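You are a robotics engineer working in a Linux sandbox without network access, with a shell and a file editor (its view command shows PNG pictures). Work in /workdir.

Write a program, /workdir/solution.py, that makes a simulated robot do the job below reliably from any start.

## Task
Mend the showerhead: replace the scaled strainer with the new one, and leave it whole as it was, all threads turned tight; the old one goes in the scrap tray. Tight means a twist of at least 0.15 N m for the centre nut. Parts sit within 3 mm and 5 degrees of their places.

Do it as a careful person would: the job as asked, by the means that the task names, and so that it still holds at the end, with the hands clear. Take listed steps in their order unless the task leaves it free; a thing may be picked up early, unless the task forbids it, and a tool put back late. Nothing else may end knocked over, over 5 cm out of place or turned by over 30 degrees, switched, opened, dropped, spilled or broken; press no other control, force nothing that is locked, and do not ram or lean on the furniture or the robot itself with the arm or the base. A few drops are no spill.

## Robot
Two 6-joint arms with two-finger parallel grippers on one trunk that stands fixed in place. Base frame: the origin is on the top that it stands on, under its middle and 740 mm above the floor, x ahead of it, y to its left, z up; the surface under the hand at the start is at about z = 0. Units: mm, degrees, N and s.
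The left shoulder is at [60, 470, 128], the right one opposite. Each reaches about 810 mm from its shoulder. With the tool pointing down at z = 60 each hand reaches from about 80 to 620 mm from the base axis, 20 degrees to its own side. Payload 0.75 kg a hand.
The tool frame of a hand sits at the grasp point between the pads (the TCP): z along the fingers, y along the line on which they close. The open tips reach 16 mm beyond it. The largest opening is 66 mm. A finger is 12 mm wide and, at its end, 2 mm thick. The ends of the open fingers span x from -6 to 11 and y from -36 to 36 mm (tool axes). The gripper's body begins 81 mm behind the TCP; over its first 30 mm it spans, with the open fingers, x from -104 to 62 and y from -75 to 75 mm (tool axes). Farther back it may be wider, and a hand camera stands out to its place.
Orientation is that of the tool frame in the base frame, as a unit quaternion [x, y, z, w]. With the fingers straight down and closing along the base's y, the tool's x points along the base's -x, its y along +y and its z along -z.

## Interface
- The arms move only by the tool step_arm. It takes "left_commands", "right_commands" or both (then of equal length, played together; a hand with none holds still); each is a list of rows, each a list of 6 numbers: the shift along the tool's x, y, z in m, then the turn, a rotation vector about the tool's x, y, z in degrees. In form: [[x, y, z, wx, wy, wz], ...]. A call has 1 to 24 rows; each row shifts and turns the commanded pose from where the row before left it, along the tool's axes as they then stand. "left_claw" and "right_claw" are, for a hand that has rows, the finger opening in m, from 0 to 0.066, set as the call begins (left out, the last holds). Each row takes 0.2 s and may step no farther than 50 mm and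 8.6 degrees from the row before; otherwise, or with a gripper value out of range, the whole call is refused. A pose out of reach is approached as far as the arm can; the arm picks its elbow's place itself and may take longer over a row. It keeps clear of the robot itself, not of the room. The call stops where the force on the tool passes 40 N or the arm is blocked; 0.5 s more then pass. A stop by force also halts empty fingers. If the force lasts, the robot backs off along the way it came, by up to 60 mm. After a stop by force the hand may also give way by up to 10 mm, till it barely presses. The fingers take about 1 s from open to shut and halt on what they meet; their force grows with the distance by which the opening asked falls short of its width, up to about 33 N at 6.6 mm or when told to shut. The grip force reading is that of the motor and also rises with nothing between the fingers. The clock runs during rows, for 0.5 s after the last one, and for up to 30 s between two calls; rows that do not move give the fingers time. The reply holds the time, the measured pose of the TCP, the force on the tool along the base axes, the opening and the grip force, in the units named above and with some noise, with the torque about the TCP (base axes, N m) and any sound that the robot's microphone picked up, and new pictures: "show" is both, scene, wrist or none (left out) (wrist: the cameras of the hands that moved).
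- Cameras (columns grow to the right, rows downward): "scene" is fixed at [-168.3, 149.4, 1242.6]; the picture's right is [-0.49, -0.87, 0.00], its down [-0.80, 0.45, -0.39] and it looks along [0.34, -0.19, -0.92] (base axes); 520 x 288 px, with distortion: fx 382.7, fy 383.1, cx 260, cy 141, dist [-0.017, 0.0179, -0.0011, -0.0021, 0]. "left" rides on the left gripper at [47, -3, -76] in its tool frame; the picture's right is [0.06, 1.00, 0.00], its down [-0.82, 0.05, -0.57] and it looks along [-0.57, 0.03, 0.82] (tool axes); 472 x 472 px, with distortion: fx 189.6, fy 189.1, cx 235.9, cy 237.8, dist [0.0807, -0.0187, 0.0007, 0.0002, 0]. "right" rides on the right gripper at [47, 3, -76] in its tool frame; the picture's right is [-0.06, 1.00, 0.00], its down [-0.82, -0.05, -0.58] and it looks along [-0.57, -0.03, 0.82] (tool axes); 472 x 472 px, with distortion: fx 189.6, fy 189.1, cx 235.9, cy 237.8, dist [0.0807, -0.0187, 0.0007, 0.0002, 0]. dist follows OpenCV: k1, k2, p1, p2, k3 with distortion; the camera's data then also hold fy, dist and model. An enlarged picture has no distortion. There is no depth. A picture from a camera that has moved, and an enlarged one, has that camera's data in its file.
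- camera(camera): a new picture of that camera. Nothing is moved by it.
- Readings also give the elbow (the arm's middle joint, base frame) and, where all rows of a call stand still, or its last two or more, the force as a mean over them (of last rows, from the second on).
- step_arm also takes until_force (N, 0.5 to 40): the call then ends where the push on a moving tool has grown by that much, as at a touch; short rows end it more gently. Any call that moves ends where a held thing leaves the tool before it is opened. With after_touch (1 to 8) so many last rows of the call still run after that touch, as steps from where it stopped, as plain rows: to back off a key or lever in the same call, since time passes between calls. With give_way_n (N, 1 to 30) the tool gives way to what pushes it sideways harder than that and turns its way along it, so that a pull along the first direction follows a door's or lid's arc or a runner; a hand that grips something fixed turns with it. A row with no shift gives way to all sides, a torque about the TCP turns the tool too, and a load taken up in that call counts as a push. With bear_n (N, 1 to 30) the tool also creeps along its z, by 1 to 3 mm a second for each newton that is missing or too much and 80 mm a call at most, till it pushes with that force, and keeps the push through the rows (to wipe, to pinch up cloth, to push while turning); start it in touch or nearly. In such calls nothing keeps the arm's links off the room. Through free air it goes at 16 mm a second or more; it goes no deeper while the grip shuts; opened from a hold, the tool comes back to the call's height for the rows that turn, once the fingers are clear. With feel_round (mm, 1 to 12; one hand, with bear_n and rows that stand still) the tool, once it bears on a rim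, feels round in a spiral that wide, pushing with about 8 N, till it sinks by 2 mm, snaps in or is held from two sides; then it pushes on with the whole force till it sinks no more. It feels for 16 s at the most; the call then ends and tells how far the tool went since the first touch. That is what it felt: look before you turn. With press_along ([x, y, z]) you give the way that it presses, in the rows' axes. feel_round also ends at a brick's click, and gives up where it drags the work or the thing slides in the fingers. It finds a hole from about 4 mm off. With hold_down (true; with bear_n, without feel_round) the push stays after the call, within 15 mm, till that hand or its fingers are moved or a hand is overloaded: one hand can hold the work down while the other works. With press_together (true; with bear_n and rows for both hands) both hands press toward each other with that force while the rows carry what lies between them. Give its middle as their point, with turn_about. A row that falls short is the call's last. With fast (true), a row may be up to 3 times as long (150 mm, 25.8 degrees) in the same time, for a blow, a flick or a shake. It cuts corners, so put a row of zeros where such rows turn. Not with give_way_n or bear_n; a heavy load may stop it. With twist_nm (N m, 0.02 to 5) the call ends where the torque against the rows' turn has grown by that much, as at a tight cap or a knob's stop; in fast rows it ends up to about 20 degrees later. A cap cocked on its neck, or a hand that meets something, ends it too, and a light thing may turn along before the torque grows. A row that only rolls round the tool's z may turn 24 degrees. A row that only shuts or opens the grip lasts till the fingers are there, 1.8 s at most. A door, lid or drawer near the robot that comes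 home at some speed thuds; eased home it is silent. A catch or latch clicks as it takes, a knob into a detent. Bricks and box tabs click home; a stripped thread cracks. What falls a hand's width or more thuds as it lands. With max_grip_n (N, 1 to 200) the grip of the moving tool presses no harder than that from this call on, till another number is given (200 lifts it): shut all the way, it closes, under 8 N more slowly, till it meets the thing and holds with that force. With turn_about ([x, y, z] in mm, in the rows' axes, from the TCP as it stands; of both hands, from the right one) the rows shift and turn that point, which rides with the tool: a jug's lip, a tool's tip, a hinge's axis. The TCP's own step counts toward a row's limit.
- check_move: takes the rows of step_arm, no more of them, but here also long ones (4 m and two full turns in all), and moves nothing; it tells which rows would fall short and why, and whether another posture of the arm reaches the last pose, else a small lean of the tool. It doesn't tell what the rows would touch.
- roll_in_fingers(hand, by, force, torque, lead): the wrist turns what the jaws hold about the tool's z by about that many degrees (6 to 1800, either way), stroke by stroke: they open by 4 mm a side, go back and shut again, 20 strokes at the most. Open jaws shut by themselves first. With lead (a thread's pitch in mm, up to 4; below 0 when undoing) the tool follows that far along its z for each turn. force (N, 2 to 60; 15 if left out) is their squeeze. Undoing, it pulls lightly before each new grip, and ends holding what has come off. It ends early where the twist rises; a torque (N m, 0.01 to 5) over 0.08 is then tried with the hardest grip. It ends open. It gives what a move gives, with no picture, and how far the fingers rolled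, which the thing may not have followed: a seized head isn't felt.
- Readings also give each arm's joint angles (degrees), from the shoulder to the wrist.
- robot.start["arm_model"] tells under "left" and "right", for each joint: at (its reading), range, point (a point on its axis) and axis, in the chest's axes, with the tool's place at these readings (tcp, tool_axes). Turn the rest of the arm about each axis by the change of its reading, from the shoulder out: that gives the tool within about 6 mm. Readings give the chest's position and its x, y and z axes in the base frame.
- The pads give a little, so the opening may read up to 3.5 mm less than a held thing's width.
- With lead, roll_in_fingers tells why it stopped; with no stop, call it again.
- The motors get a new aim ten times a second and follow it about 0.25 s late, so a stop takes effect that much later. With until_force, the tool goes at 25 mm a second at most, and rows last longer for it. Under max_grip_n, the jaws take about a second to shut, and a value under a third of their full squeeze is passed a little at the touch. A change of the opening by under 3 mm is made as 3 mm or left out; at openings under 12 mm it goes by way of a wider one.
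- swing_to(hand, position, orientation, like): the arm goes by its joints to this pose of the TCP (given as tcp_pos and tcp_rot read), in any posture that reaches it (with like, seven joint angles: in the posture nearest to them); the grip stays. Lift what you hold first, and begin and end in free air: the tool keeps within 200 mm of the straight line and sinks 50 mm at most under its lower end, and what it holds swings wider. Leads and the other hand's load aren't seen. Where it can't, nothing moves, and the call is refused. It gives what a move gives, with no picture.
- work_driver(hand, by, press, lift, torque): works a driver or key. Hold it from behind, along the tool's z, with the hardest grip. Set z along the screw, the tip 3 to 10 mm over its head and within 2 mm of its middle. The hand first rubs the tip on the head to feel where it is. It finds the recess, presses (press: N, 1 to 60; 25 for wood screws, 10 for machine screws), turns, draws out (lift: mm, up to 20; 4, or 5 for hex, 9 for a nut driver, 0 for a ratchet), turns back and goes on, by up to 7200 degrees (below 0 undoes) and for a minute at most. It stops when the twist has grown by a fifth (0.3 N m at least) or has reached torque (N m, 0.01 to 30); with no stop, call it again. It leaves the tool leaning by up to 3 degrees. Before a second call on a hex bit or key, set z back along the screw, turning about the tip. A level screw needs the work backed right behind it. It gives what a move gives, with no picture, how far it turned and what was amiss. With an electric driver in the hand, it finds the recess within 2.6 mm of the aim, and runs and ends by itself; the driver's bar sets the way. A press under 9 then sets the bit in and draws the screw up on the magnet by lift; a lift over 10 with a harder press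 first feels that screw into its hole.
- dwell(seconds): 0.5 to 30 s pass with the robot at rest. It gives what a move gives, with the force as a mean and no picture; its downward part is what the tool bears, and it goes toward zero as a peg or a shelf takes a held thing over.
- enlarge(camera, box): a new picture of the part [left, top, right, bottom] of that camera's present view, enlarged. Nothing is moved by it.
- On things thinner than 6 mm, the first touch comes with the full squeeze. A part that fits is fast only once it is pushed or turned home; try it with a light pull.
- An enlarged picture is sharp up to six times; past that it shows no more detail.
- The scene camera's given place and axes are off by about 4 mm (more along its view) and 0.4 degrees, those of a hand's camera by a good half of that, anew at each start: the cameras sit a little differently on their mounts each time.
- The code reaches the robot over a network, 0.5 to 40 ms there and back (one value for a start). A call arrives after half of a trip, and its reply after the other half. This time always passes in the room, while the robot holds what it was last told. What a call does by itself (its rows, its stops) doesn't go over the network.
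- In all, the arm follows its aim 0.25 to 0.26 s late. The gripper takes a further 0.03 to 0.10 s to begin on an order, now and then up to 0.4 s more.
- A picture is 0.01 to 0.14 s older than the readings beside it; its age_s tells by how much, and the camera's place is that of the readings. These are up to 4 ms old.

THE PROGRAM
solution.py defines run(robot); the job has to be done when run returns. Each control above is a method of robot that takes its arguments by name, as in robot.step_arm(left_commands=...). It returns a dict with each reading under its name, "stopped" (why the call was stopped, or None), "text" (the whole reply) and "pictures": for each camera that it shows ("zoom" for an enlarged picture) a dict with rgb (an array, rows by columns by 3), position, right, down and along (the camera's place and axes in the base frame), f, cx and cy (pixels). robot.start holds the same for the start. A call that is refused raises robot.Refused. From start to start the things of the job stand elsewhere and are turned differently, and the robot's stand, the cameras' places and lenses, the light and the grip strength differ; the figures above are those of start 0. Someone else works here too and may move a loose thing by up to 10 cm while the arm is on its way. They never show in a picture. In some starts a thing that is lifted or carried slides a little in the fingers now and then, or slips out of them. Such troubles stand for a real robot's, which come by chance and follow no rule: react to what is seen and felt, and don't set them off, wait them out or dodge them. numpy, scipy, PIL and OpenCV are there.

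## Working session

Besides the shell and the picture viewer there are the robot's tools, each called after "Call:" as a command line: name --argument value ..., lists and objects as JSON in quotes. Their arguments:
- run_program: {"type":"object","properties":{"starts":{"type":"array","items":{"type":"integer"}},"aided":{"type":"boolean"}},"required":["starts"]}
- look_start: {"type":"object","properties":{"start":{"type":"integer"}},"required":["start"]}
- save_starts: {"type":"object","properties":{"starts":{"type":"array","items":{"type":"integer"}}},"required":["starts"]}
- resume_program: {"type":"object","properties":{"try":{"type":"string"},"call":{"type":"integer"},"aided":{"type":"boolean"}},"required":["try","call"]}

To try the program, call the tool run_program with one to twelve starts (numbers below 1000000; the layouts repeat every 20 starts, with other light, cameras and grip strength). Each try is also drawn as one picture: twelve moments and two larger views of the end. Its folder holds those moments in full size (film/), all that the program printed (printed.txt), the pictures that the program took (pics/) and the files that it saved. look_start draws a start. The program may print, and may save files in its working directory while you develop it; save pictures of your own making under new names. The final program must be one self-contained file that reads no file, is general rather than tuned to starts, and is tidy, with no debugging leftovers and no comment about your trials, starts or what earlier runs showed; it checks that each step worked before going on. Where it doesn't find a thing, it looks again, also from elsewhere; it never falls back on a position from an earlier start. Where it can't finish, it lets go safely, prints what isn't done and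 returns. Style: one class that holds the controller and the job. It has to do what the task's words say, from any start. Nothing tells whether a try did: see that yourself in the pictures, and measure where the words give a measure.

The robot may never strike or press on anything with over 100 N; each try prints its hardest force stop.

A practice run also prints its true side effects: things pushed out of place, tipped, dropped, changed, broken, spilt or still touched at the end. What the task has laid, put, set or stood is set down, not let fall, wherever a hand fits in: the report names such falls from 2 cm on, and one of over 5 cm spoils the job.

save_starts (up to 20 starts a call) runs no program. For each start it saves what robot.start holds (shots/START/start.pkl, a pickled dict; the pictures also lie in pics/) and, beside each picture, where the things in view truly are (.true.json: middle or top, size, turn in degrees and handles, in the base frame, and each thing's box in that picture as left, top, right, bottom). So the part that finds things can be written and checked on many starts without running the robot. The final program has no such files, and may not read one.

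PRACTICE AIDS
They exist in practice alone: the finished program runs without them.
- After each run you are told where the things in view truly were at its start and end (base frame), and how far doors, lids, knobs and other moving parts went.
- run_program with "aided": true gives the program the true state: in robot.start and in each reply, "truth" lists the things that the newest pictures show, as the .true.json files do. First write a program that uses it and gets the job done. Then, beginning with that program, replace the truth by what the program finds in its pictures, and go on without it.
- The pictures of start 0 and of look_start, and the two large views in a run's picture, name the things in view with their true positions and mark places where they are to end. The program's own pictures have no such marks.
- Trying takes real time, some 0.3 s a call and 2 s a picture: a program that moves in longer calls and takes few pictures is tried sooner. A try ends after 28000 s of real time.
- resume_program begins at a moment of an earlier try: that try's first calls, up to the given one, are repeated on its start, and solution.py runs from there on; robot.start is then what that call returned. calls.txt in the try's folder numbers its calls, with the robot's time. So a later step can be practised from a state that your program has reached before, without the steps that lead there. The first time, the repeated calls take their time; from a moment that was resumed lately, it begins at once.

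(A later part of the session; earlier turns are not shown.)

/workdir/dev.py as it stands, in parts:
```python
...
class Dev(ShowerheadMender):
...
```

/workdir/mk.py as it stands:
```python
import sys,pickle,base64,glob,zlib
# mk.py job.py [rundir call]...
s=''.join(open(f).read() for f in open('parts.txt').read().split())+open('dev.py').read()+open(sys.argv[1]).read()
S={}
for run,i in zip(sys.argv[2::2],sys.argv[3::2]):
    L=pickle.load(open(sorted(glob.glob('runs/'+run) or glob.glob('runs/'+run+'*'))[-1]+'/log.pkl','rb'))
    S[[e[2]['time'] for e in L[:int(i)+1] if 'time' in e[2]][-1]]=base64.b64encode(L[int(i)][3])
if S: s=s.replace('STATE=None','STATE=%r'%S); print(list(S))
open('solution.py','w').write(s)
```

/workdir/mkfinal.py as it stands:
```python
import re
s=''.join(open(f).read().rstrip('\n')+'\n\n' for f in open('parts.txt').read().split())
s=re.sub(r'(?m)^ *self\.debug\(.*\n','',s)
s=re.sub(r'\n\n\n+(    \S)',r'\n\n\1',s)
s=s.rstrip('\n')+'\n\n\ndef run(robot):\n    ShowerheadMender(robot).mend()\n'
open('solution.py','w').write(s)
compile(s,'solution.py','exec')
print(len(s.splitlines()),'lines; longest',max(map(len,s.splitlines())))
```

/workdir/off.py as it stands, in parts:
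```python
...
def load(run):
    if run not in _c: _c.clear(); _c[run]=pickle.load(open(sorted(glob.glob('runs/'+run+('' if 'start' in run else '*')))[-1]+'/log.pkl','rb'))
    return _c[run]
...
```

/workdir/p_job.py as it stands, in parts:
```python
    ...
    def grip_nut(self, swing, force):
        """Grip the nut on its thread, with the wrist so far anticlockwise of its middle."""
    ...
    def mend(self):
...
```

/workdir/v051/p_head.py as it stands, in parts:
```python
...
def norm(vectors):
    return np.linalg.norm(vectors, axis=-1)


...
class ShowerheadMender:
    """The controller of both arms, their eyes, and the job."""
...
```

```bash
cd /workdir && cat dev.py && cat p_motion.py
```

```text
import pickle, contextlib, traceback, base64, sys
np.set_printoptions(suppress=True,precision=2,linewidth=200)
STATE=None
def fmt(x):
    if isinstance(x,SimpleNamespace): return '<%s %s %.2f>'%(x.place,turn_of(x.axes).round(1) if tilt(x.axes)>0 else '',x.share)
    if isinstance(x,float): return '%.2f'%x
    if isinstance(x,tuple): return '('+' '.join(map(fmt,x))+')'
    return str(x)
class Dev(ShowerheadMender):
    def __init__(s,robot):
        s.log=[]
        if STATE:
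            s.__dict__.update(pickle.loads(base64.b64decode(STATE[min(STATE,key=lambda t:abs(t-robot.start['time']))]))); s.robot=robot; s.state=robot.start
            s.board=grid(np.array([300,0,BOARD]),100,4.0); s.bare=np.unpackbits(s.bare)[:201*201].reshape(201,201)>0 if hasattr(s,'bare') else np.zeros((201,201),bool)
            for a in (s.left,s.right): a.lens.rgb=np.zeros((472,472,3),np.uint8); a.limits[4,0]=np.radians(14)
            for p,z in zip(s.parts,PARTS.values()): vars(p).update(z)
            for a in (s.left,s.right):
                if a.part and s.state['stopped']: a.aim=s.joints(a)
                if a.part: vars(a.hold).setdefault('width',a.part.width); vars(a.hold).setdefault('opening',a.part.opening)
        else: super().__init__(robot)
        s.note('start',{},robot.start)
    def debug(s,*a): print('  ',len(s.log)-1,*map(fmt,a))
    def note(s,n,k,r):
        r=dict(r); r['pictures']={c:{**p,'rgb':cv2.imencode('.jpg',p['rgb'],[1,95,cv2.IMWRITE_JPEG_SAMPLING_FACTOR,cv2.IMWRITE_JPEG_SAMPLING_FACTOR_444])[1]} for c,p in (r.get('pictures') or {}).items()}
        keep=[a.lens.rgb for a in (s.left,s.right)]
        s.left.lens.rgb=s.right.lens.rgb=None
        s.log.append((n,k,r,pickle.dumps({k:np.packbits(v) if k=='bare' else v for k,v in s.__dict__.items() if k not in('log','robot','state','board')})))
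        s.left.lens.rgb,s.right.lens.rgb=keep
    def call(s,n,**k):
        r=super().call(n,**k); s.note(n,k,r)
        x={k:v for k,v in r.items() if not k.startswith(('left_','right_','chest','stopped in')) and 'allow' not in k and k not in('truth','text','time','pictures') and v}
        if x: print('  #',len(s.log)-1,x)
        return r
    def attempt(s,step,*a):
        print('==',len(s.log)-1,'t',s.state['time'],step.__name__,*[x.name for x in a])
        def wrapped(*a):
            try: step(*a)
            except RuntimeError as e:
                where=' '.join(f.name for f in traceback.extract_tb(e.__traceback__)[1:]); print('!!',len(s.log)-1,where); print(len(s.log)-1,where,':',e,file=REAL); raise
        return super().attempt(wrapped,*a)
    def let_go(s):
        try: super().let_go()
        except RuntimeError as e:
            where=' '.join(f.name for f in traceback.extract_tb(e.__traceback__)[1:]); print('!!',len(s.log)-1,where); print(len(s.log)-1,where,':',e,file=REAL); raise
    def say(s,a,tag=''):
        p,M=s.pose(a); h=a.name
        print(len(s.log)-1,tag,'p',p.round(1),'tilt',np.degrees(M[:2,2]).round(1),'yaw %.1f'%heading(M),'lag',np.degrees(a.aim-s.joints(a)).round(1),'F',s.state[h+'_force'],s.state[h+'_ft_torque'][2],'gap',s.gap(a))
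    def tr(s,*names):
        for _,_,r,_ in s.log[::-1]:
            if r.get('truth'):
                for t in r['truth']:
                    if 'centre' in t and (any(n in t['name'] for n in names) or not names): print('    ',t['name'],t['centre'],t['size'],t['yaw'],t['tilt'],t['foot_top_z'])
                return
def run(robot):
    global REAL
    b=Dev(robot); REAL=sys.stdout
    with open('out.txt','w') as f, contextlib.redirect_stdout(f):
        try: job(b)
        except Exception: traceback.print_exc(file=f)
        finally: pickle.dump(b.log,open('log.pkl','wb'))
    print(open('out.txt').read().splitlines()[-1][:200])
    # ------------------------------------------------------------------ kinematics

    def make_arm(self, name, side):
        model = self.state["arm_model"][name]
        chest = np.array(self.state["chest position"])
        axes = np.array(model["axis"])[JOINTS]
        arm = SimpleNamespace(
            name=name, side=side, home=np.radians(model["at"])[JOINTS],
            points=np.array(model["point"])[JOINTS] + chest, axes=axes / norm(axes)[:, None],
            limits=np.radians(model["range"])[JOINTS], tcp=np.array(model["tcp"]) + chest,
            tool=turn(turn_of(np.array(model["tool_axes"]).T)),
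            offsets=np.zeros(6), mount=np.zeros(6), part=None, hold=None)
        # The wrist stays bent: stretched out, its other two joints fall into one line.
        arm.limits[4, 0] = np.radians(14)
        arm.aim = self.joints(arm)
        arm.lens = self.in_tool(arm, self.make_view(self.state["pictures"][name]))
        return arm

    @staticmethod
    def forward(arm, joints):
        """Tool position, tool axes and Jacobian at these joint angles."""
        axes, shift, lines, points = np.eye(3), np.zeros(3), [], []
        turns = turn(arm.axes * np.degrees(joints - arm.home)[:, None])
        for axis, point, joint_turn in zip(arm.axes, arm.points, turns):
            lines.append(axes @ axis)
            points.append(axes @ point + shift)
            shift = shift + axes @ (point - joint_turn @ point)
            axes = axes @ joint_turn
        tcp, lines = axes @ arm.tcp + shift, np.array(lines)
        return tcp, axes @ arm.tool, np.vstack([np.cross(lines, tcp - np.array(points)).T, lines.T])

    def inverse(self, arm, position, axes, seed):
        """The joint readings that truly put the tool at this pose; None if out of reach."""
        joints = np.array(seed, float)
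        for _ in range(40):
            tcp, tool, jacobian = self.forward(arm, joints + arm.offsets)
            error = np.r_[position - tcp, np.radians(turn_of(axes @ tool.T))]
            if np.abs(error).max() < 1e-3:
                joints[5] = wrap(joints[5], 2 * np.pi)
                room = np.minimum(joints - arm.limits[:, 0], arm.limits[:, 1] - joints)
                return joints if np.all(room > np.radians([3, 3, 10, 3, 3, 3])) else None
            step = np.linalg.lstsq(jacobian, error, rcond=None)[0]
            joints += step * min(1.0, 0.3 / np.abs(step).max())
        return None

    def posture(self, arm, position, axes):
        """The joint readings for a pose, in the posture that the arm started in; None if out of reach."""
        seed = arm.home.copy()
        seed[5] = arm.side * np.radians(wrap(heading(axes) - self.bearing(arm, position)))
        return self.inverse(arm, position, axes, seed)

    def reaches(self, arm, position, axes):
        return self.posture(arm, position, axes) is not None

    def joints(self, arm):
        """The joint readings, refined by the tool's pose reading."""
        joints = np.radians(self.state[arm.name + "_joint angles"])[JOINTS]
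        tcp, tool, jacobian = self.forward(arm, joints)
        axes = Rotation.from_quat(self.state[arm.name + "_tcp_rot"]).as_matrix()
        error = np.r_[self.state[arm.name + "_tcp_pos"] - tcp, np.radians(turn_of(axes @ tool.T))]
        weights = np.repeat([1 / 150, 0.7], 3)
        system = np.vstack([jacobian * weights[:, None], np.eye(6)])
        return joints + np.linalg.lstsq(system, np.r_[error * weights, np.zeros(6)], rcond=None)[0]

    def pose(self, arm):
        """Where the tool truly is, as far as the calibration tells."""
        return self.forward(arm, self.joints(arm) + arm.offsets)[:2]

    def gap(self, arm):
        return self.state[arm.name + "_finger_gap"]

    @staticmethod
    def bearing(arm, point):
        """The heading from the shoulder to a point: the middle of the wrist's range there."""
        way = point - arm.points[0]
        return np.degrees(np.arctan2(way[1], way[0]))

    @staticmethod
    def inward(arm, point):
        return level(arm.points[0] - point, 0) / apart(arm.points[0], point)

    # ------------------------------------------------------------------ motion

    def call(self, control, **arguments):
        try:
            reply = getattr(self.robot, control)(**arguments)
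        except self.robot.Refused as refusal:
            raise RuntimeError(f"the robot refused: {refusal}") from refusal
        if "left_tcp_pos" in reply:
            self.state = reply
        return reply

    def command_for(self, arm, joints):
        """The pose to ask for, so that the arm sags to these joint angles under its weight."""
        return self.forward(arm, joints + SAG * self.forward(arm, joints)[2][2])

    def play(self, arm, joints):
        """How far the joints trail their commands by friction, which grows with their load."""
        return PLAY - 0.5 * SAG * self.forward(arm, joints)[2][2]

    def drive(self, arm, path, claw=None, **options):
        """Lead the command through these joint angles. False if the call was stopped."""
        if claw is not None:
            options[arm.name + "_claw"] = claw / 1000
        for first in range(0, len(path), 24):
            rows = options[arm.name + "_commands"] = []
            tcp, tool, _ = self.command_for(arm, arm.aim)
            for joints in path[first:first + 24]:
                position, axes, jacobian = self.command_for(arm, joints)
                # The robot takes rows to 0.1 mm and 0.01 degrees; the rest is carried over.
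                shift, spin = np.round(tool.T @ (position - tcp), 1), np.round(turn_of(tool.T @ axes), 2)
                tcp, tool = tcp + tool @ shift, tool @ turn(spin)
                rows.append(np.r_[shift / 1000, spin].tolist())
            reply = self.call("step_arm", **options)
            rest = np.r_[tcp - position, np.radians(turn_of(tool @ axes.T))]
            arm.aim = joints + np.linalg.lstsq(jacobian, rest, rcond=None)[0]
            if reply["stopped"] or "out of reach" in reply["text"]:
                arm.aim = self.joints(arm)
                return False
        return True

    def follow(self, arm, commands, **options):
        """Drive the arm and let it come to rest; a stop is a mishap."""
        if not self.drive(arm, commands + commands[-1:], **options):
            raise RuntimeError(self.state["stopped"] or f"the {arm.name} hand fell short")

    def glide(self, arm, path, **options):
        """Take the joints through these angles, leading each moving joint by its dead band."""
        lead, play, commands = np.zeros(6), self.play(arm, path[-1]), []
        for before, after in zip(path, path[1:]):
            former, lead = lead, np.clip(lead + np.degrees(after - before) / 0.04, -1, 1)
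            if not commands or np.sum(lead * former < 0) > 2:
                commands.append(before + 0.7 * lead * play)
            commands.append(after + lead * play)
        self.follow(arm, commands, **options)

    @staticmethod
    def between(start, end, degrees):
        """Joint angles from one posture to another, in steps of this size at most."""
        return list(np.linspace(start, end, int(np.degrees(norm(end - start)) / degrees) + 2))

    def plan(self, arm, position, axes, step):
        """Joint angles along the straight way to a pose; None if it is out of reach."""
        tcp, tool = self.pose(arm)
        middle = self.bearing(arm, tcp)
        start = middle + wrap(heading(tool) - middle)
        middle = self.bearing(arm, position)
        spin = middle + wrap(heading(axes) - middle) - start
        lean = turn_of(turn(-UP * spin) @ axes @ tool.T)
        count = int(max(norm(position - tcp) / step, abs(spin) / 6.5 + norm(lean) / 4.5, 1)) + 1
        path = [self.joints(arm)]
        for share in np.arange(1, count + 1) / count:
            path.append(self.inverse(arm, tcp + share * (position - tcp),
                                     turn(UP * spin * share) @ turn(lean * share) @ tool, path[-1]))
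            if path[-1] is None:
                return None
        return path

    def move(self, arm, position, axes=None, step=22.0, **options):
        """Go straight to a pose or, high up and near the end of the reach, joint by joint."""
        tcp, tool = self.pose(arm)
        axes = tool if axes is None else axes
        path = self.plan(arm, position, axes, step)
        if path is None and min(tcp[2], position[2]) > TRAVEL - 10 and self.reaches(arm, position, axes):
            path = self.between(self.joints(arm), self.posture(arm, position, axes), 3.0)
        if path is None:
            raise RuntimeError(f"the {arm.name} hand cannot reach {np.round(position)}")
        self.glide(arm, path, **options)

    def slope(self, arm, joints):
        """The joint changes that lower the pads by 1 mm with every joint on the move, so that none sticks."""
        _, tool, jacobian = self.forward(arm, joints + arm.offsets)
        levers = jacobian[:3] + np.cross(jacobian[3:].T, tool[:, 2] * PAD).T
        change = np.array([140 / norm(levers[:, 0]), 0.55, 1.1, 0, 0, 0.6])
        change[3:5] = np.linalg.solve(levers[:2, 3:5], -levers[:2] @ change)
        change /= -(levers[2] @ change)
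        # A hand that leans far over would swing too much that way, so it goes straight down.
        return change if abs(change).max() < np.radians(0.45) else np.linalg.solve(jacobian, np.r_[-UP, 0, 0, 0])

    def sink(self, arm, depth):
        """Lower the pads by a few mm in one step, or raise them."""
        joints = self.joints(arm)
        change = depth * self.slope(arm, joints)
        self.follow(arm, [joints + change + np.sign(change) * self.play(arm, joints)])

    def settle(self, arm, place, axes, offset, across, height=1.2):
        """In free air, bring a point of the tool down on a place, over and over till it is as near as asked."""
        target = self.inverse(arm, place - axes @ offset, axes, self.joints(arm))
        if target is None:
            raise RuntimeError(f"the {arm.name} hand cannot reach {np.round(place)}")
        slope = self.slope(arm, target)
        for done in range(20):
            way_down = [target - above * slope for above in (18, 8, 0)]
            self.glide(arm, self.between(self.joints(arm), way_down[0], 5.0) + way_down)
            tcp, tool = self.pose(arm)
            error = place - tcp - tool @ offset
            self.debug("settle", done, error, turn_of(axes @ tool.T))
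            if done > 1 and max(norm(error[:2]), -error[2]) > 6:
                break
            arm.aim -= 0.3 * (target - self.joints(arm))
            slack = max(1.0, done / 8)
            if norm(error[:2]) < across * slack and abs(error[2]) < height * slack:
                return
        raise RuntimeError(f"the {arm.name} hand does not get to {np.round(place)}")

    def overhead(self, arm, position, axes):
        """The point for travelling over a position, drawn in a little where the arm is too short."""
        point = level(position, max(position[2], TRAVEL))
        for drawn in np.outer(np.arange(0, 21 + point[2] - TRAVEL, 4), self.inward(arm, point)):
            if self.reaches(arm, point + drawn, axes):
                return point + drawn
        return point

    def rise(self, arm):
        """Go up, clear of everything on the board: straight or, near the end of the reach, from the shoulder."""
        joints = self.joints(arm)
        tcp, tool, jacobian = self.forward(arm, joints + arm.offsets)
        if tcp[2] < TRAVEL - 5:
            lifted = joints + [0, (TRAVEL - tcp[2]) / jacobian[2, 1], 0, 0, 0, 0]
            path = self.plan(arm, self.overhead(arm, tcp, tool), tool, 12.0)
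            self.glide(arm, path or self.between(joints, lifted, 1.5))

    def withdraw(self, arm):
        """Take a hand out of the way, to its own side."""
        rest = level(arm.points[0] + [190, -40 * arm.side, 0], 260)
        if apart(self.pose(arm)[0], rest) > 30:
            self.rise(arm)
            self.move(arm, rest, pointing_down(self.bearing(arm, rest)), step=30.0)

    def travel(self, arm, position, axes, **options):
        """Go up, across and down to a pose, with the other hand out of the way."""
        self.withdraw(self.left if arm is self.right else self.right)
        tcp, tool = self.pose(arm)
        if apart(position, tcp) > 6 or norm(turn_of(axes @ tool.T)) > 5:
            self.rise(arm)
            if position[2] < TRAVEL - 5:
                self.move(arm, self.overhead(arm, position, axes), axes, **options)
        self.move(arm, position, axes, step=22.0 if position[2] > TRAVEL - 5 else 12.0, **options)

    def relax(self, arm):
        """Make the arm neither push nor pull."""
        self.drive(arm, [self.joints(arm)])

    def jaws(self, arm, opening, **options):
        self.drive(arm, [arm.aim] * 2, claw=opening, **options)

    def twist(self, arm, degrees, rise=0.0, pace=20.0, **options):
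        """Roll the wrist, anticlockwise from above, while the command rises by so much."""
        count = int(abs(degrees) / pace) + 1
        change = np.zeros(6)
        change[1] = rise / self.forward(arm, arm.aim)[2][2, 1]
        start = arm.aim + change
        change = np.radians([0, 0, 0, 0, 0, arm.side * degrees])
        return self.drive(arm, [start + change * i / count for i in range(count + 1)], **options)

    # ------------------------------------------------------------------ cameras

    @staticmethod
    def make_view(picture):
        axes = np.array([picture["right"], picture["down"], picture["along"]]).T
        return SimpleNamespace(
            rgb=picture["rgb"], position=np.array(picture["position"], float), axes=turn(turn_of(axes)),
            focal=np.array([picture["f"], picture.get("fy", picture["f"])]),
            centre=np.array([picture["cx"], picture["cy"]]),
            dist=np.array(picture.get("dist", np.zeros(5)), float))

    @staticmethod
    def placed(view, position, axes):
        return SimpleNamespace(**{**vars(view), "position": position, "axes": axes})

    def in_tool(self, arm, view):
        """A hand camera's view, from the frame of the readings into the tool's."""
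        tcp, tool, _ = self.forward(arm, self.joints(arm))
        return self.placed(view, tool.T @ (view.position - tcp), tool.T @ view.axes)

    def in_room(self, arm, view):
        """A hand camera's view, from the tool's frame into the calibrated base frame."""
        tcp, tool = self.pose(arm)
        return self.placed(view, tcp + tool @ (view.position + arm.mount[:3]),
                           tool @ turn(arm.mount[3:]) @ view.axes)

    @staticmethod
    def project(view, points):
        local = (points - view.position) @ view.axes
        depth = np.maximum(local[..., 2], 1.0)
        x, y = local[..., 0] / depth, local[..., 1] / depth
        k1, k2, p1, p2, _ = view.dist
        square = np.minimum(x * x + y * y, 3.5)
        gain = 1 + k1 * square + k2 * square ** 2
        return view.centre + view.focal * np.stack([
            x * gain + 2 * p1 * x * y + p2 * (square + 2 * x * x),
            y * gain + 2 * p2 * x * y + p1 * (square + 2 * y * y)], -1)

    @staticmethod
    def on_plane(view, pixels, z):
        """Where the rays through these pixels meet the level z."""
        plain = (np.reshape(pixels, (-1, 1, 2)) - view.centre) / view.focal
        plain = cv2.undistortPoints(plain, np.eye(3), view.dist).reshape(-1, 2)
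        rays = np.c_[plain, np.ones(len(plain))] @ view.axes.T
        return view.position + rays * ((z - view.position[2]) / np.minimum(rays[:, 2], -1e-6))[:, None]

    def picture(self, arm):
        reply = self.call("camera", camera=arm.name)
        return self.in_room(arm, self.in_tool(arm, self.make_view(reply["pictures"][arm.name])))

    def look(self, arm, point, radius):
        """An enlarged picture, by this hand's camera, of a ball round the point."""
        lens = self.in_room(arm, arm.lens)
        size = lens.rgb.shape[0]
        rim = ring(radius, 16)
        pixels = self.project(lens, point + np.vstack([rim + UP * radius / 3, rim - UP * radius / 3]))
        low, high = np.clip([pixels.min(0), pixels.max(0)], 0, size)
        width = int(np.clip((high - low).max(), size / 6, size - 2))
        corner = np.clip((low + high - width) / 2, 0, size - width).astype(int)
        reply = self.call("enlarge", camera=arm.name, box=np.r_[corner, corner + width].tolist())
        return self.in_room(arm, self.in_tool(arm, self.make_view(reply["pictures"]["zoom"])))
```

```bash
cd /workdir && cat > jdeep.py <<'E'
def deep(b,swing,force):
    if swing<0 and b.nut_height>109: b.nut.pads=-1.0
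    try: ShowerheadMender.grip_nut(b,swing,force)
    finally: b.nut.pads=7.5
Dev.grip_nut=deep
def job(b): b.mend()
E
python3 mk.py jdeep.py
```

```text
(no output)
```

Call:
run_program --starts '[127,48,61,67]' --aided true

```text
start 127: the program ran to its end; ended at 1039 s after 677 calls; force stops 0; side effects: none; picture: runs/059_start127/film.png
truly, at the start (base frame, mm): new strainer middle [344.0, 105.0, 18.0], turned -176.0 degrees; spray plate middle [365.0, 10.0, 97.0], turned -90.0 degrees; centre nut middle [365.0, 10.0, 112.0], turned -90.0 degrees; scrap tray top [445.0, -190.0, 15.0], turned -90.0 degrees; showerhead middle [365.0, 10.0, 63.0], turned -90.0 degrees; showerhead work board middle [375.0, 10.0, 6.0], turned -90.0 degrees; scrap tray middle [445.0, -190.0, 24.0], turned -90.0 degrees; showerhead leaflet middle [641.0, -10.0, 133.0], turned -89.0 degrees
truly, at the end (base frame, mm): new strainer middle [364.0, 10.0, 70.0], turned 46.0 degrees; water spreader middle [364.0, 10.0, 83.0], turned -88.0 degrees; spray plate middle [365.0, 10.0, 97.0], turned 140.0 degrees; centre nut middle [365.0, 10.0, 112.0], turned -85.0 degrees; scaled strainer middle [443.0, -192.0, 22.0], turned 19.0 degrees; scrap tray top [445.0, -190.0, 15.0], turned -90.0 degrees; scrap tray middle [445.0, -190.0, 24.0], turned -90.0 degrees
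The showerhead is mended.

start 48: the program ran to its end; ended at 834 s after 576 calls; force stops 0; side effects: none; picture: runs/059_start48/film.png
truly, at the start (base frame, mm): new strainer middle [460.0, 299.0, 18.0], turned -125.0 degrees; spray plate middle [365.0, 10.0, 97.0], turned -90.0 degrees; centre nut middle [365.0, 10.0, 112.0], turned -90.0 degrees; scrap tray top [445.0, -190.0, 15.0], turned -90.0 degrees; scrap tray middle [445.0, -190.0, 24.0], turned -90.0 degrees; showerhead middle [365.0, 10.0, 63.0], turned -90.0 degrees; showerhead work board middle [375.0, 10.0, 6.0], turned -90.0 degrees; showerhead leaflet middle [655.0, -93.0, 133.0], turned -90.0 degrees
truly, at the end (base frame, mm): new strainer middle [365.0, 11.0, 70.0], turned -128.0 degrees; water spreader middle [365.0, 10.0, 83.0], turned -89.0 degrees; spray plate middle [364.0, 10.0, 97.0], turned -89.0 degrees; centre nut middle [365.0, 10.0, 112.0], turned -175.0 degrees; scaled strainer middle [442.0, -191.0, 22.0], turned 18.0 degrees; scrap tray top [445.0, -190.0, 15.0], turned -90.0 degrees; scrap tray middle [445.0, -190.0, 24.0], turned -90.0 degrees
The showerhead is mended.

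start 61: the program ran to its end; ended at 1031 s after 670 calls; force stops 0; side effects: none; picture: runs/059_start61/film.png
truly, at the start (base frame, mm): new strainer middle [344.0, 207.0, 18.0], turned -54.0 degrees; spray plate middle [315.0, 10.0, 97.0], turned -90.0 degrees; centre nut middle [315.0, 10.0, 112.0], turned -90.0 degrees; scrap tray top [395.0, -190.0, 15.0], turned -90.0 degrees; showerhead middle [315.0, 10.0, 63.0], turned -90.0 degrees; scrap tray middle [395.0, -190.0, 24.0], turned -90.0 degrees; showerhead work board middle [325.0, 10.0, 6.0], turned -90.0 degrees; showerhead leaflet middle [599.0, -3.0, 133.0], turned -89.0 degrees
truly, at the end (base frame, mm): new strainer middle [315.0, 10.0, 70.0], turned -73.0 degrees; water spreader middle [315.0, 9.0, 83.0], turned -88.0 degrees; spray plate middle [316.0, 10.0, 97.0], turned 38.0 degrees; centre nut middle [315.0, 10.0, 112.0], turned -180.0 degrees; scaled strainer middle [394.0, -191.0, 22.0], turned 33.0 degrees; scrap tray top [395.0, -190.0, 15.0], turned -90.0 degrees; scrap tray middle [395.0, -190.0, 24.0], turned -90.0 degrees
The showerhead is mended.

start 67: the program ran to its end; ended at 1021 s after 686 calls; force stops 0; side effects: none; picture: runs/059_start67/film.png
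truly, at the start (base frame, mm): new strainer middle [344.0, 105.0, 18.0], turned -176.0 degrees; spray plate middle [365.0, 10.0, 97.0], turned -90.0 degrees; centre nut middle [365.0, 10.0, 112.0], turned -90.0 degrees; scrap tray top [445.0, -190.0, 15.0], turned -90.0 degrees; showerhead middle [365.0, 10.0, 63.0], turned -90.0 degrees; scrap tray middle [445.0, -190.0, 24.0], turned -90.0 degrees; showerhead work board middle [375.0, 10.0, 6.0], turned -90.0 degrees; showerhead leaflet middle [641.0, -10.0, 133.0], turned -89.0 degrees
truly, at the end (base frame, mm): new strainer middle [365.0, 10.0, 70.0], turned 47.0 degrees; water spreader middle [365.0, 9.0, 83.0], turned -84.0 degrees; spray plate middle [365.0, 10.0, 97.0], turned 83.0 degrees; centre nut middle [365.0, 10.0, 112.0], turned -177.0 degrees; scaled strainer middle [446.0, -191.0, 22.0], turned 19.0 degrees; scrap tray top [445.0, -190.0, 15.0], turned -90.0 degrees; scrap tray middle [445.0, -190.0, 24.0], turned -90.0 degrees
464 refit fetch take confirm : the spray plate is not where it was
The showerhead is mended.
```

```bash
cd /workdir && for s in 127 48 61 67; do echo == $s; grep -E "gripped|lowered|!!|Trouble|twist of" runs/059_start$s/out.txt | awk '!/gripped centre nut 3/' | cut -c1-150; done; cat py.py; grep -n yaw p_find.py p_vision.py
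```

```text
== 127
   221 lowered centre nut [-1.45  0.68  0.75]
   236 gripped spray plate 3 [-0.2   0.    0.91] 21.60
   247 lowered spray plate [-1.37 -0.49  0.49]
   272 gripped water spreader 3 [0.65 0.   5.64] 21.60
   283 gripped water spreader 2 [-1.18  0.    0.04] 21.30
   294 lowered water spreader [0.25 0.46 0.77]
   319 gripped scaled strainer 3 [-0.38 -0.   -0.12] 38.10
   331 lowered scaled strainer [-0.17  1.05 -0.78]
   354 gripped scaled strainer 3 [ 0.02 -0.   -0.39] 38.90
   366 lowered scaled strainer [-1.72  0.6  -1.69]
   385 gripped new strainer 3 [-0.05  0.    0.38] 38.10
   410 lowered new strainer [0.46 0.23 0.01]
   428 gripped water spreader 3 [1.02 0.   0.59] 21.60
   450 lowered water spreader [ 0.06  0.72 -0.4 ]
   467 gripped spray plate 3 [0.26 0.   0.11] 21.60
   482 lowered spray plate [-0.1   0.23  1.44]
   530 lowered centre nut [ 0.74  0.34 -0.91]
   560 gripped centre nut 2 [ 0.08  0.   -2.17] 24.60
   602 gripped centre nut 2 [ 0.35 -0.   -1.6 ] 24.60
The centre nut takes a twist of 0.29 N m.
== 48
   168 gripped centre nut 2 [0.19 0.   1.24] 25.80
   207 lowered centre nut [-1.21  1.41 -1.47]
   223 gripped spray plate 3 [-0.3  -0.   -0.66] 22.50
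   234 lowered spray plate [-0.88 -0.46 -0.42]
   249 gripped water spreader 3 [-0.76  0.    1.46] 22.50
   260 lowered water spreader [-0.2   0.45 -0.15]
   280 gripped scaled strainer 3 [-0.51  0.    1.82] 37.60
   292 lowered scaled strainer [0.04 0.45 0.72]
   311 gripped scaled strainer 3 [ 0.48 -0.   -1.16] 38.90
   323 lowered scaled strainer [-1.17  0.41 -0.09]
   340 gripped new strainer 3 [-0.99  0.   -0.34] 37.40
   355 lowered new strainer [ 0.22 -0.46 -0.2 ]
   372 gripped water spreader 3 [ 0.24  0.   -0.02] 22.50
   386 lowered water spreader [ 0.39 -0.31 -1.02]
   403 gripped spray plate 3 [-0.27  0.   -0.28] 22.50
   417 lowered spray plate [-0.78  0.17  0.1 ]
   448 lowered centre nut [-0.29 -0.31  0.03]
The centre nut takes a twist of 0.27 N m.
== 61
   172 gripped centre nut 2 [-1.04 -0.    2.71] 25.70
   204 gripped centre nut 2 [-0.2  -0.   -0.75] 24.60
   231 lowered centre nut [-1.88  0.08 -0.37]
   247 gripped spray plate 3 [-0.39  0.    0.75] 22.60
   258 lowered spray plate [ 1.38 -0.88 -0.42]
   273 gripped water spreader 3 [1.54 0.   0.89] 21.40
   284 lowered water spreader [ 1.57  0.56 -0.4 ]
   309 gripped scaled strainer 3 [ 1.43 -0.    2.01] 38.20
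   321 lowered scaled strainer [ 0.9  -0.49  0.37]
   340 gripped scaled strainer 3 [ 0.09 -0.    0.1 ] 38.60
   352 lowered scaled strainer [-0.32  1.12 -0.36]
   369 gripped new strainer 3 [ 0.06  0.   -0.42] 39.00
   385 lowered new strainer [-0.26 -0.18 -0.27]
   406 gripped water spreader 3 [ 0.23  0.   -0.75] 21.40
   423 lowered water spreader [-0.32 -0.76  0.1 ]
   440 gripped spray plate 3 [-0.18  0.    0.32] 22.60
   454 lowered spray plate [ 0.38 -0.59 -0.32]
   499 lowered centre nut [-0.39 -0.12 -0.01]
   576 gripped centre nut 2 [-0.39 -0.    2.61] 25.70
The centre nut takes a twist of 0.27 N m.
== 67
   109 gripped centre nut 2 [-0.37 -0.   -0.94] 24.60
   153 gripped centre nut 2 [ 1.27  0.   -2.03] 24.50
   221 lowered centre nut [1.25 0.08 0.96]
   237 gripped spray plate 3 [ 0.37 -0.    3.07] 21.60
   241 gripped spray plate 2 [2.76 0.   3.41] 21.40
   248 gripped spray plate 1 [-0.31 -0.   -0.85] 21.60
   259 lowered spray plate [-0.37  0.86  0.57]
   275 gripped water spreader 3 [0.84 0.   0.93] 21.60
   286 lowered water spreader [ 0.61 -0.42  1.07]
   306 gripped scaled strainer 3 [ 0.42  0.   -0.17] 37.90
   318 lowered scaled strainer [ 2.23  0.41 -0.21]
   339 gripped scaled strainer 3 [ 0.59 -0.   -0.92] 39.10
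   351 lowered scaled strainer [ 0.76  0.83 -1.93]
   378 gripped new strainer 3 [-0.14 -0.   -0.25] 38.10
   395 lowered new strainer [ 0.49 -0.29 -0.75]
   412 gripped water spreader 3 [-0.13 -0.   -0.46] 21.60
   451 lowered water spreader [ 0.38 -0.17  0.04]
!! 464 refit fetch take confirm
Trouble: the spray plate is not where it was.
   477 gripped spray plate 3 [-0.19  0.    0.1 ] 21.60
   491 lowered spray plate [0.65 0.19 0.08]
   522 lowered centre nut [ 0.15 -0.58  0.36]
   537 gripped centre nut 2 [ 0.43 -0.   -2.12] 24.60
   553 gripped centre nut 2 [-1.35 -0.    4.35] 25.90
   559 gripped centre nut 1 [-0.2  -0.   -1.67] 24.60
The centre nut takes a twist of 0.29 N m.
import pickle,glob,sys,numpy as np
for d in sorted(sum([glob.glob('runs/%s*'%a) for a in sys.argv[1:]],[])):
    try: L=pickle.load(open(d+'/log.pkl','rb'))
    except Exception: continue
    S=[l.replace('[',' ').replace(']',' ').split() for l in open(d+'/out.txt') if ' screwed ' in l]
    if not S: continue
    first=int(S[0][0])-8; o=[]; last={}; hy=-90
    for i,(n,k,r,_) in enumerate(L):
        T={t['name']:t for t in r.get('truth') or [] if 'centre' in t}
        if 'showerhead' in T: hy=T['showerhead']['yaw']
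        for nm in ('spray plate','water spreader'):
            if i>=first and nm in T:
                y=T[nm]['yaw']-hy
                if nm not in last or abs(y-last[nm])>1.5: o.append('%s@%d:%d'%(nm[0],i,y)); last[nm]=y
    print(d[5:],' '.join(o),'|',' '.join('%s:%.1f'%(s[0],float(s[6])) for s in S[4:]))
p_find.py:8:            for x, y, yaw, lean in ((250, 130, 0, 0), (340, 200, 0, 12), (200, 280, -60, 0), (300, 40, -70, 10)):
p_find.py:9:                self.travel(arm, np.array([x, y * arm.side, 290.0]), pointing_down(yaw * arm.side, lean),
p_find.py:42:        """Find the errors of the joint readings and the camera mount, and the spray plate's place and yaw."""
p_find.py:87:        places, yaws = zip(*[self.calibrate(arm) for arm in arms])
p_find.py:94:            return np.r_[np.subtract(*swung(angles))[:2] / 2, wrap(np.diff(yaws + angles), 60) / 0.3, angles / 2]
p_vision.py:93:            for yaw in range(-part.period // 2, part.period // 2, 2):
p_vision.py:94:                model = zoom * (part.holes @ turn(UP * yaw).T)[:, :2]
p_vision.py:100:                options.append((votes.max(), model + shift, np.r_[shift, 0, 0, 0, yaw]))
```

```bash
cd /workdir && cat > py2.py <<'E'
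import pickle,glob,sys,numpy as np
for d in sorted(sum([glob.glob('runs/%s*'%a) for a in sys.argv[1:]],[])):
    try: L=pickle.load(open(d+'/log.pkl','rb'))
    except Exception: continue
    o=[]; last={}; hy=-90
    for i,(n,k,r,_) in enumerate(L):
        T={t['name']:t for t in r.get('truth') or [] if 'centre' in t}
        if 'showerhead' in T: hy=T['showerhead']['yaw']
        for nm in ('spray plate',):
            if nm in T:
                y=T[nm]['yaw']-hy; c=np.array(T[nm]['centre'])
                if nm not in last or abs(y-last[nm][0])>2.5 or (np.linalg.norm(c-last[nm][1])>10 and c[2]<25): o.append('@%d:%d%s'%(i,y,c.round().astype(int).tolist())); last[nm]=y,c
    print(d[5:],' '.join(o))
E
python3 py2.py 059; cat p_find.py
```

```text
059_start127 @0:0[365, 10, 97] @192:232[365, 9, 97] @241:238[284, 193, 137] @246:238[281, 194, 22] @472:234[319, 84, 138] @588:231[365, 10, 97]
059_start48 @0:0[365, 10, 97] @228:9[289, 215, 140] @233:9[289, 215, 22] @408:1[315, 83, 139]
059_start61 @0:0[315, 10, 97] @208:127[315, 10, 97] @252:133[235, 214, 137] @257:133[236, 214, 22] @445:127[272, 86, 136]
059_start67 @0:0[365, 10, 97] @199:184[365, 9, 97] @237:190[365, 10, 97] @253:197[291, 209, 141] @258:197[290, 210, 21] @407:198[287, 241, 18] @482:189[318, 84, 137] @484:185[365, 10, 138] @562:174[365, 10, 97]
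    # ------------------------------------------------------------------ finding things

    def viewpoints(self, first):
        """Pictures from one high viewpoint after another, by this hand and then by the other."""
        for arm in (first, self.left if first is self.right else self.right):
            if arm is not first and first.part:
                return
            for x, y, yaw, lean in ((250, 130, 0, 0), (340, 200, 0, 12), (200, 280, -60, 0), (300, 40, -70, 10)):
                self.travel(arm, np.array([x, y * arm.side, 290.0]), pointing_down(yaw * arm.side, lean),
                            claw=None if arm.part else 66)
                yield arm, self.picture(arm)

    def pick_out(self, arm, view, part, centre, reach, depth):
        """Enlarge the likeliest places for a part in a wide view, till one of them shows it."""
        pitch = np.clip(reach / 200, 1.0, 2.0)
        places, votes = self.circle_votes(view, part.circles[:1], centre, reach, max(pitch, part.radius / 16))
        peaks = (votes == ndimage.maximum_filter(votes, 15)) & (votes > 0.15)
        peaks &= places[..., 0] < (self.far_edge or np.inf)
        for other in self.parts:
            if other is not part and other.place is not None and not other.fitted:
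                peaks &= apart(places, other.place) > other.radius / 2
        for place in places[peaks][np.argsort(-votes[peaks])][:5]:
            seen = self.recognise(self.look(arm, place, part.radius + 20), part, place, 14, depth)
            if seen and tilt(seen.axes) < 25:
                return seen
        return None

    def sight(self, arm, part, guess, depth=0.05):
        """Look for a part where it should be, and then all round that place."""
        seen = self.recognise(self.look(arm, guess + 8 * UP, part.radius + 14), part, guess, 12, depth)
        return seen or self.pick_out(arm, self.look(arm, guess, 170), part, guess, 130, depth)

    def search(self, first, part, z, depth):
        """Look all over the work place for a part."""
        for arm, view in self.viewpoints(first):
            seen = self.pick_out(arm, view, part, np.array([300, view.position[1], z]), 330, depth)
            if seen:
                return seen
        raise RuntimeError(f"the {part.name} is not to be seen")

    def calibrate(self, arm):
        """Find the errors of the joint readings and the camera mount, and the spray plate's place and yaw."""
        views, guess = [], level(self.head, self.plate.seat)
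        spread = np.array([0.4, 0.3, 0.3, 2, 2, 2, 3, 3, 4, 0.3, 0.3, 0.3, 40, 40, 0.3, 100])
        unknown = np.zeros(16)

        def misfit(x):
            errors = []
            for joints, place, axes in views:
                tcp, tool, _ = self.forward(arm, joints + np.radians(x[:6]))
                lens = tool @ turn(x[9:12]) @ arm.lens.axes
                face, noise = lens @ axes, norm(place) / 600
                errors.append((tcp + tool @ (arm.lens.position + x[6:9]) + lens @ place - guess - x[12:15]) / noise)
                errors.append(np.r_[np.degrees(face[:2, 2]), wrap(heading(face) - x[15], 60)] * 3 / noise)
            return np.r_[np.ravel(errors), x / spread]

        for distance, lean, swing, roll in ((190, 30, -40, 0), (190, 30, 40, 0), (150, 35, 0, 80), (150, 35, 0, -80),
                                            (110, 45, 0, 0), (110, 10, 0, 0), (60, 0, 0, 120), (60, 0, 0, 0),
                                            (60, 0, 0, -120)):
            plate = guess + unknown[12:15]
            axes = pointing_down(self.bearing(arm, plate) + swing, lean) @ turn(-UP * roll)
            position = plate - axes[:, 2] * distance
            if not self.reaches(arm, position, axes):
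                continue
            self.travel(arm, position, axes, claw=66)
            seen = self.sight(arm, self.plate, plate, depth=8)
            if seen is None:
                continue
            if len(views) > 2 and apart(seen.place, plate) > 10:
                raise RuntimeError("the showerhead has moved")
            lens = self.in_room(arm, arm.lens)
            views.append((self.joints(arm), lens.axes.T @ (seen.place - lens.position), lens.axes.T @ seen.axes))
            unknown[15] = wrap(heading(seen.axes), 60)
            unknown = least_squares(misfit, unknown).x
            arm.offsets, arm.mount = np.radians(unknown[:6]), unknown[6:12]
        self.debug("cal", arm.name, len(views), unknown, misfit(unknown)[:-16].reshape(-1, 6))
        if len(views) < 3 or np.abs(misfit(unknown)).max() > 8:
            raise RuntimeError(f"the views of the {arm.name} camera don't agree")
        return level(guess + unknown[12:15], 0), unknown[15]

    def survey(self):
        """Find the showerhead, make both arms agree on where it is, and choose the nearer as the main one."""
        for arm in (self.left, self.right):
            arm.offsets, arm.mount = np.zeros(6), np.zeros(6)
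        self.head = level(self.search(self.right, self.plate, self.plate.seat, 8).place, 0)
        arms = sorted((self.left, self.right), key=lambda arm: arm.side * self.head[1])
        places, yaws = zip(*[self.calibrate(arm) for arm in arms])
        levers = [place - arm.points[0] for arm, place in zip(arms, places)]

        def swung(angles):
            return [arm.points[0] + turn(UP * angle) @ lever for arm, angle, lever in zip(arms, angles, levers)]

        def misfit(angles):
            return np.r_[np.subtract(*swung(angles))[:2] / 2, wrap(np.diff(yaws + angles), 60) / 0.3, angles / 2]

        angles = least_squares(misfit, np.zeros(2)).x
        self.debug("align", angles, misfit(angles), swung(angles))
        if np.abs(misfit(angles)).max() > 6:
            raise RuntimeError("the two hands don't agree on the showerhead's place")
        for arm, angle in zip(arms, angles):
            arm.offsets[0] += np.radians(angle) * arm.axes[0, 2]
        nearer = norm(levers).argmin()
        self.main, self.helper, self.head = arms[nearer], arms[1 - nearer], swung(angles)[nearer]

    def see_head(self):
        """Refine the place of the stud from where the main hand is. False if it isn't there."""
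        view = self.look(self.main, level(self.head, 100), 56)
        seen = None if self.nut.fitted else self.stud_in(view, 10)
        if self.plate.fitted and (seen is None or seen.share < 0.45):
            seen = self.recognise(view, self.plate, level(self.head, self.plate.seat), 10)
        self.debug("head", seen)
        if seen is None or seen.share < 0.3:
            return False
        self.head = level(seen.place, 0)
        return True

    def head_guesses(self):
        """Where the showerhead was, and then where one wide view after another shows its rim."""
        yield self.head
        for _, view in self.viewpoints(self.main):
            places, votes = self.circle_votes(view, [(50, 0)], np.array([290, 0, BOWL_RIM]), 240, 2.0)
            yield level(places.reshape(-1, 3)[votes.argmax()], 0)

    def visit_head(self, swing=0.0):
        """Bring the empty main hand over the showerhead, wherever that stands now."""
        arm, former = self.main, self.head
        for guess in self.head_guesses():
            axes = pointing_down(self.bearing(arm, guess) + swing)
            position = self.overhead(arm, guess, axes)
            if self.reaches(arm, position, axes):
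                self.head = guess
                self.travel(arm, position, axes, claw=55)
                if self.see_head():
                    return
        self.head = former
        raise RuntimeError("the showerhead is not to be found within reach")

    def on_stud(self, part):
        """Look from over the showerhead whether a part sits on the stud, and note how."""
        guess = level(self.head, part.seat + 3 * (part is self.nut))
        view = self.look(self.main, guess + 8 * UP, part.radius + 8)
        bare = part is self.nut and not part.fitted and self.stud_in(view, 3)
        seen = None if bare else self.recognise(view, part, guess, 6, 3)
        self.debug("on_stud", part.name, self.head, seen)
        part.fitted = seen is not None and apart(seen.place, self.head) < 3 and tilt(seen.axes) < 5
        part.place = level((self.head + seen.place) / 2, seen.place[2]) if part.fitted else None
        if part.fitted:
            part.axes = turn(UP * heading(seen.axes))
        return part.fitted

    def find_tray(self):
        """Find the scrap tray; gives the arm that looks at it."""
        for arm, view in self.viewpoints(self.right):
            tray = self.tray_in(view)
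            if tray is None:
                continue
            axes = pointing_down(self.bearing(arm, tray.place), 12)
            position = tray.place - 190 * axes[:, 2] - 30 * axes[:, 0]
            if self.reaches(arm, position, axes):
                self.travel(arm, position, axes)
                tray = self.tray_in(self.picture(arm))
            if tray and tray.whole:
                self.tray = tray
                return arm
        raise RuntimeError("the scrap tray is not to be seen")

    def map_board(self, arm):
        """Map the bare part of the board anew, from one viewpoint more each time; gives the views."""
        bare = np.zeros_like(self.bare)
        for _, view in self.viewpoints(arm):
            bare |= self.bare_board(view, self.board, 4.0)
            self.bare = ndimage.median_filter(bare, 3)
            yield view

    def free_spot(self, part, arms, hold=None):
        """Find and reserve a bare spot on the board where each of these hands can set and take the part."""
        wish = self.head + [-110, 200 * self.main.side * (len(arms) == 1), 0] if part.spot is None else part.spot
        taken = [(thing[:3], thing[2]) for thing in self.obstacles(part)]
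        taken += [(other.spot, other.radius) for other in self.parts if other is not part and other.spot is not None]
        for _ in itertools.chain([None] if arms[0].part else [], self.map_board(arms[0])):
            room = 4.0 * ndimage.distance_transform_edt(self.bare)
            if np.any(room > 20):
                self.far_edge = max(self.far_edge, (self.board[..., 0] + room)[room > 20].max())
            for centre, radius in taken:
                room = np.minimum(room, apart(self.board, centre) - radius - 6)
            spare = (room - max(part.radius, 24) - 4)[::2, ::2]
            spots, spare = self.board[::2, ::2][spare > 0], spare[spare > 0]
            for spot in spots[np.argsort(apart(spots, wish) + 3 * np.minimum(spare, 30))]:
                if all(220 < apart(spot, arm.points[0]) < 545 and
                       self.stance(arm, part, spot, hold or self.grasp(part), 10) is not None for arm in arms):
                    part.spot = spot
                    self.debug("spot", part.name, spot - self.head)
                    return spot
        raise RuntimeError(f"there is no room for the {part.name} on the board")
```

```bash
cd /workdir && python3 mkfinal.py && grep -n -i -E "debug|truth|pickle|open\(|start [0-9]|trial|TODO" solution.py; python3 -m pyflakes solution.py 2>/dev/null; mkdir -p v060 && cp p_*.py solution.py v060/
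```

```text
1500 lines; longest 120
```

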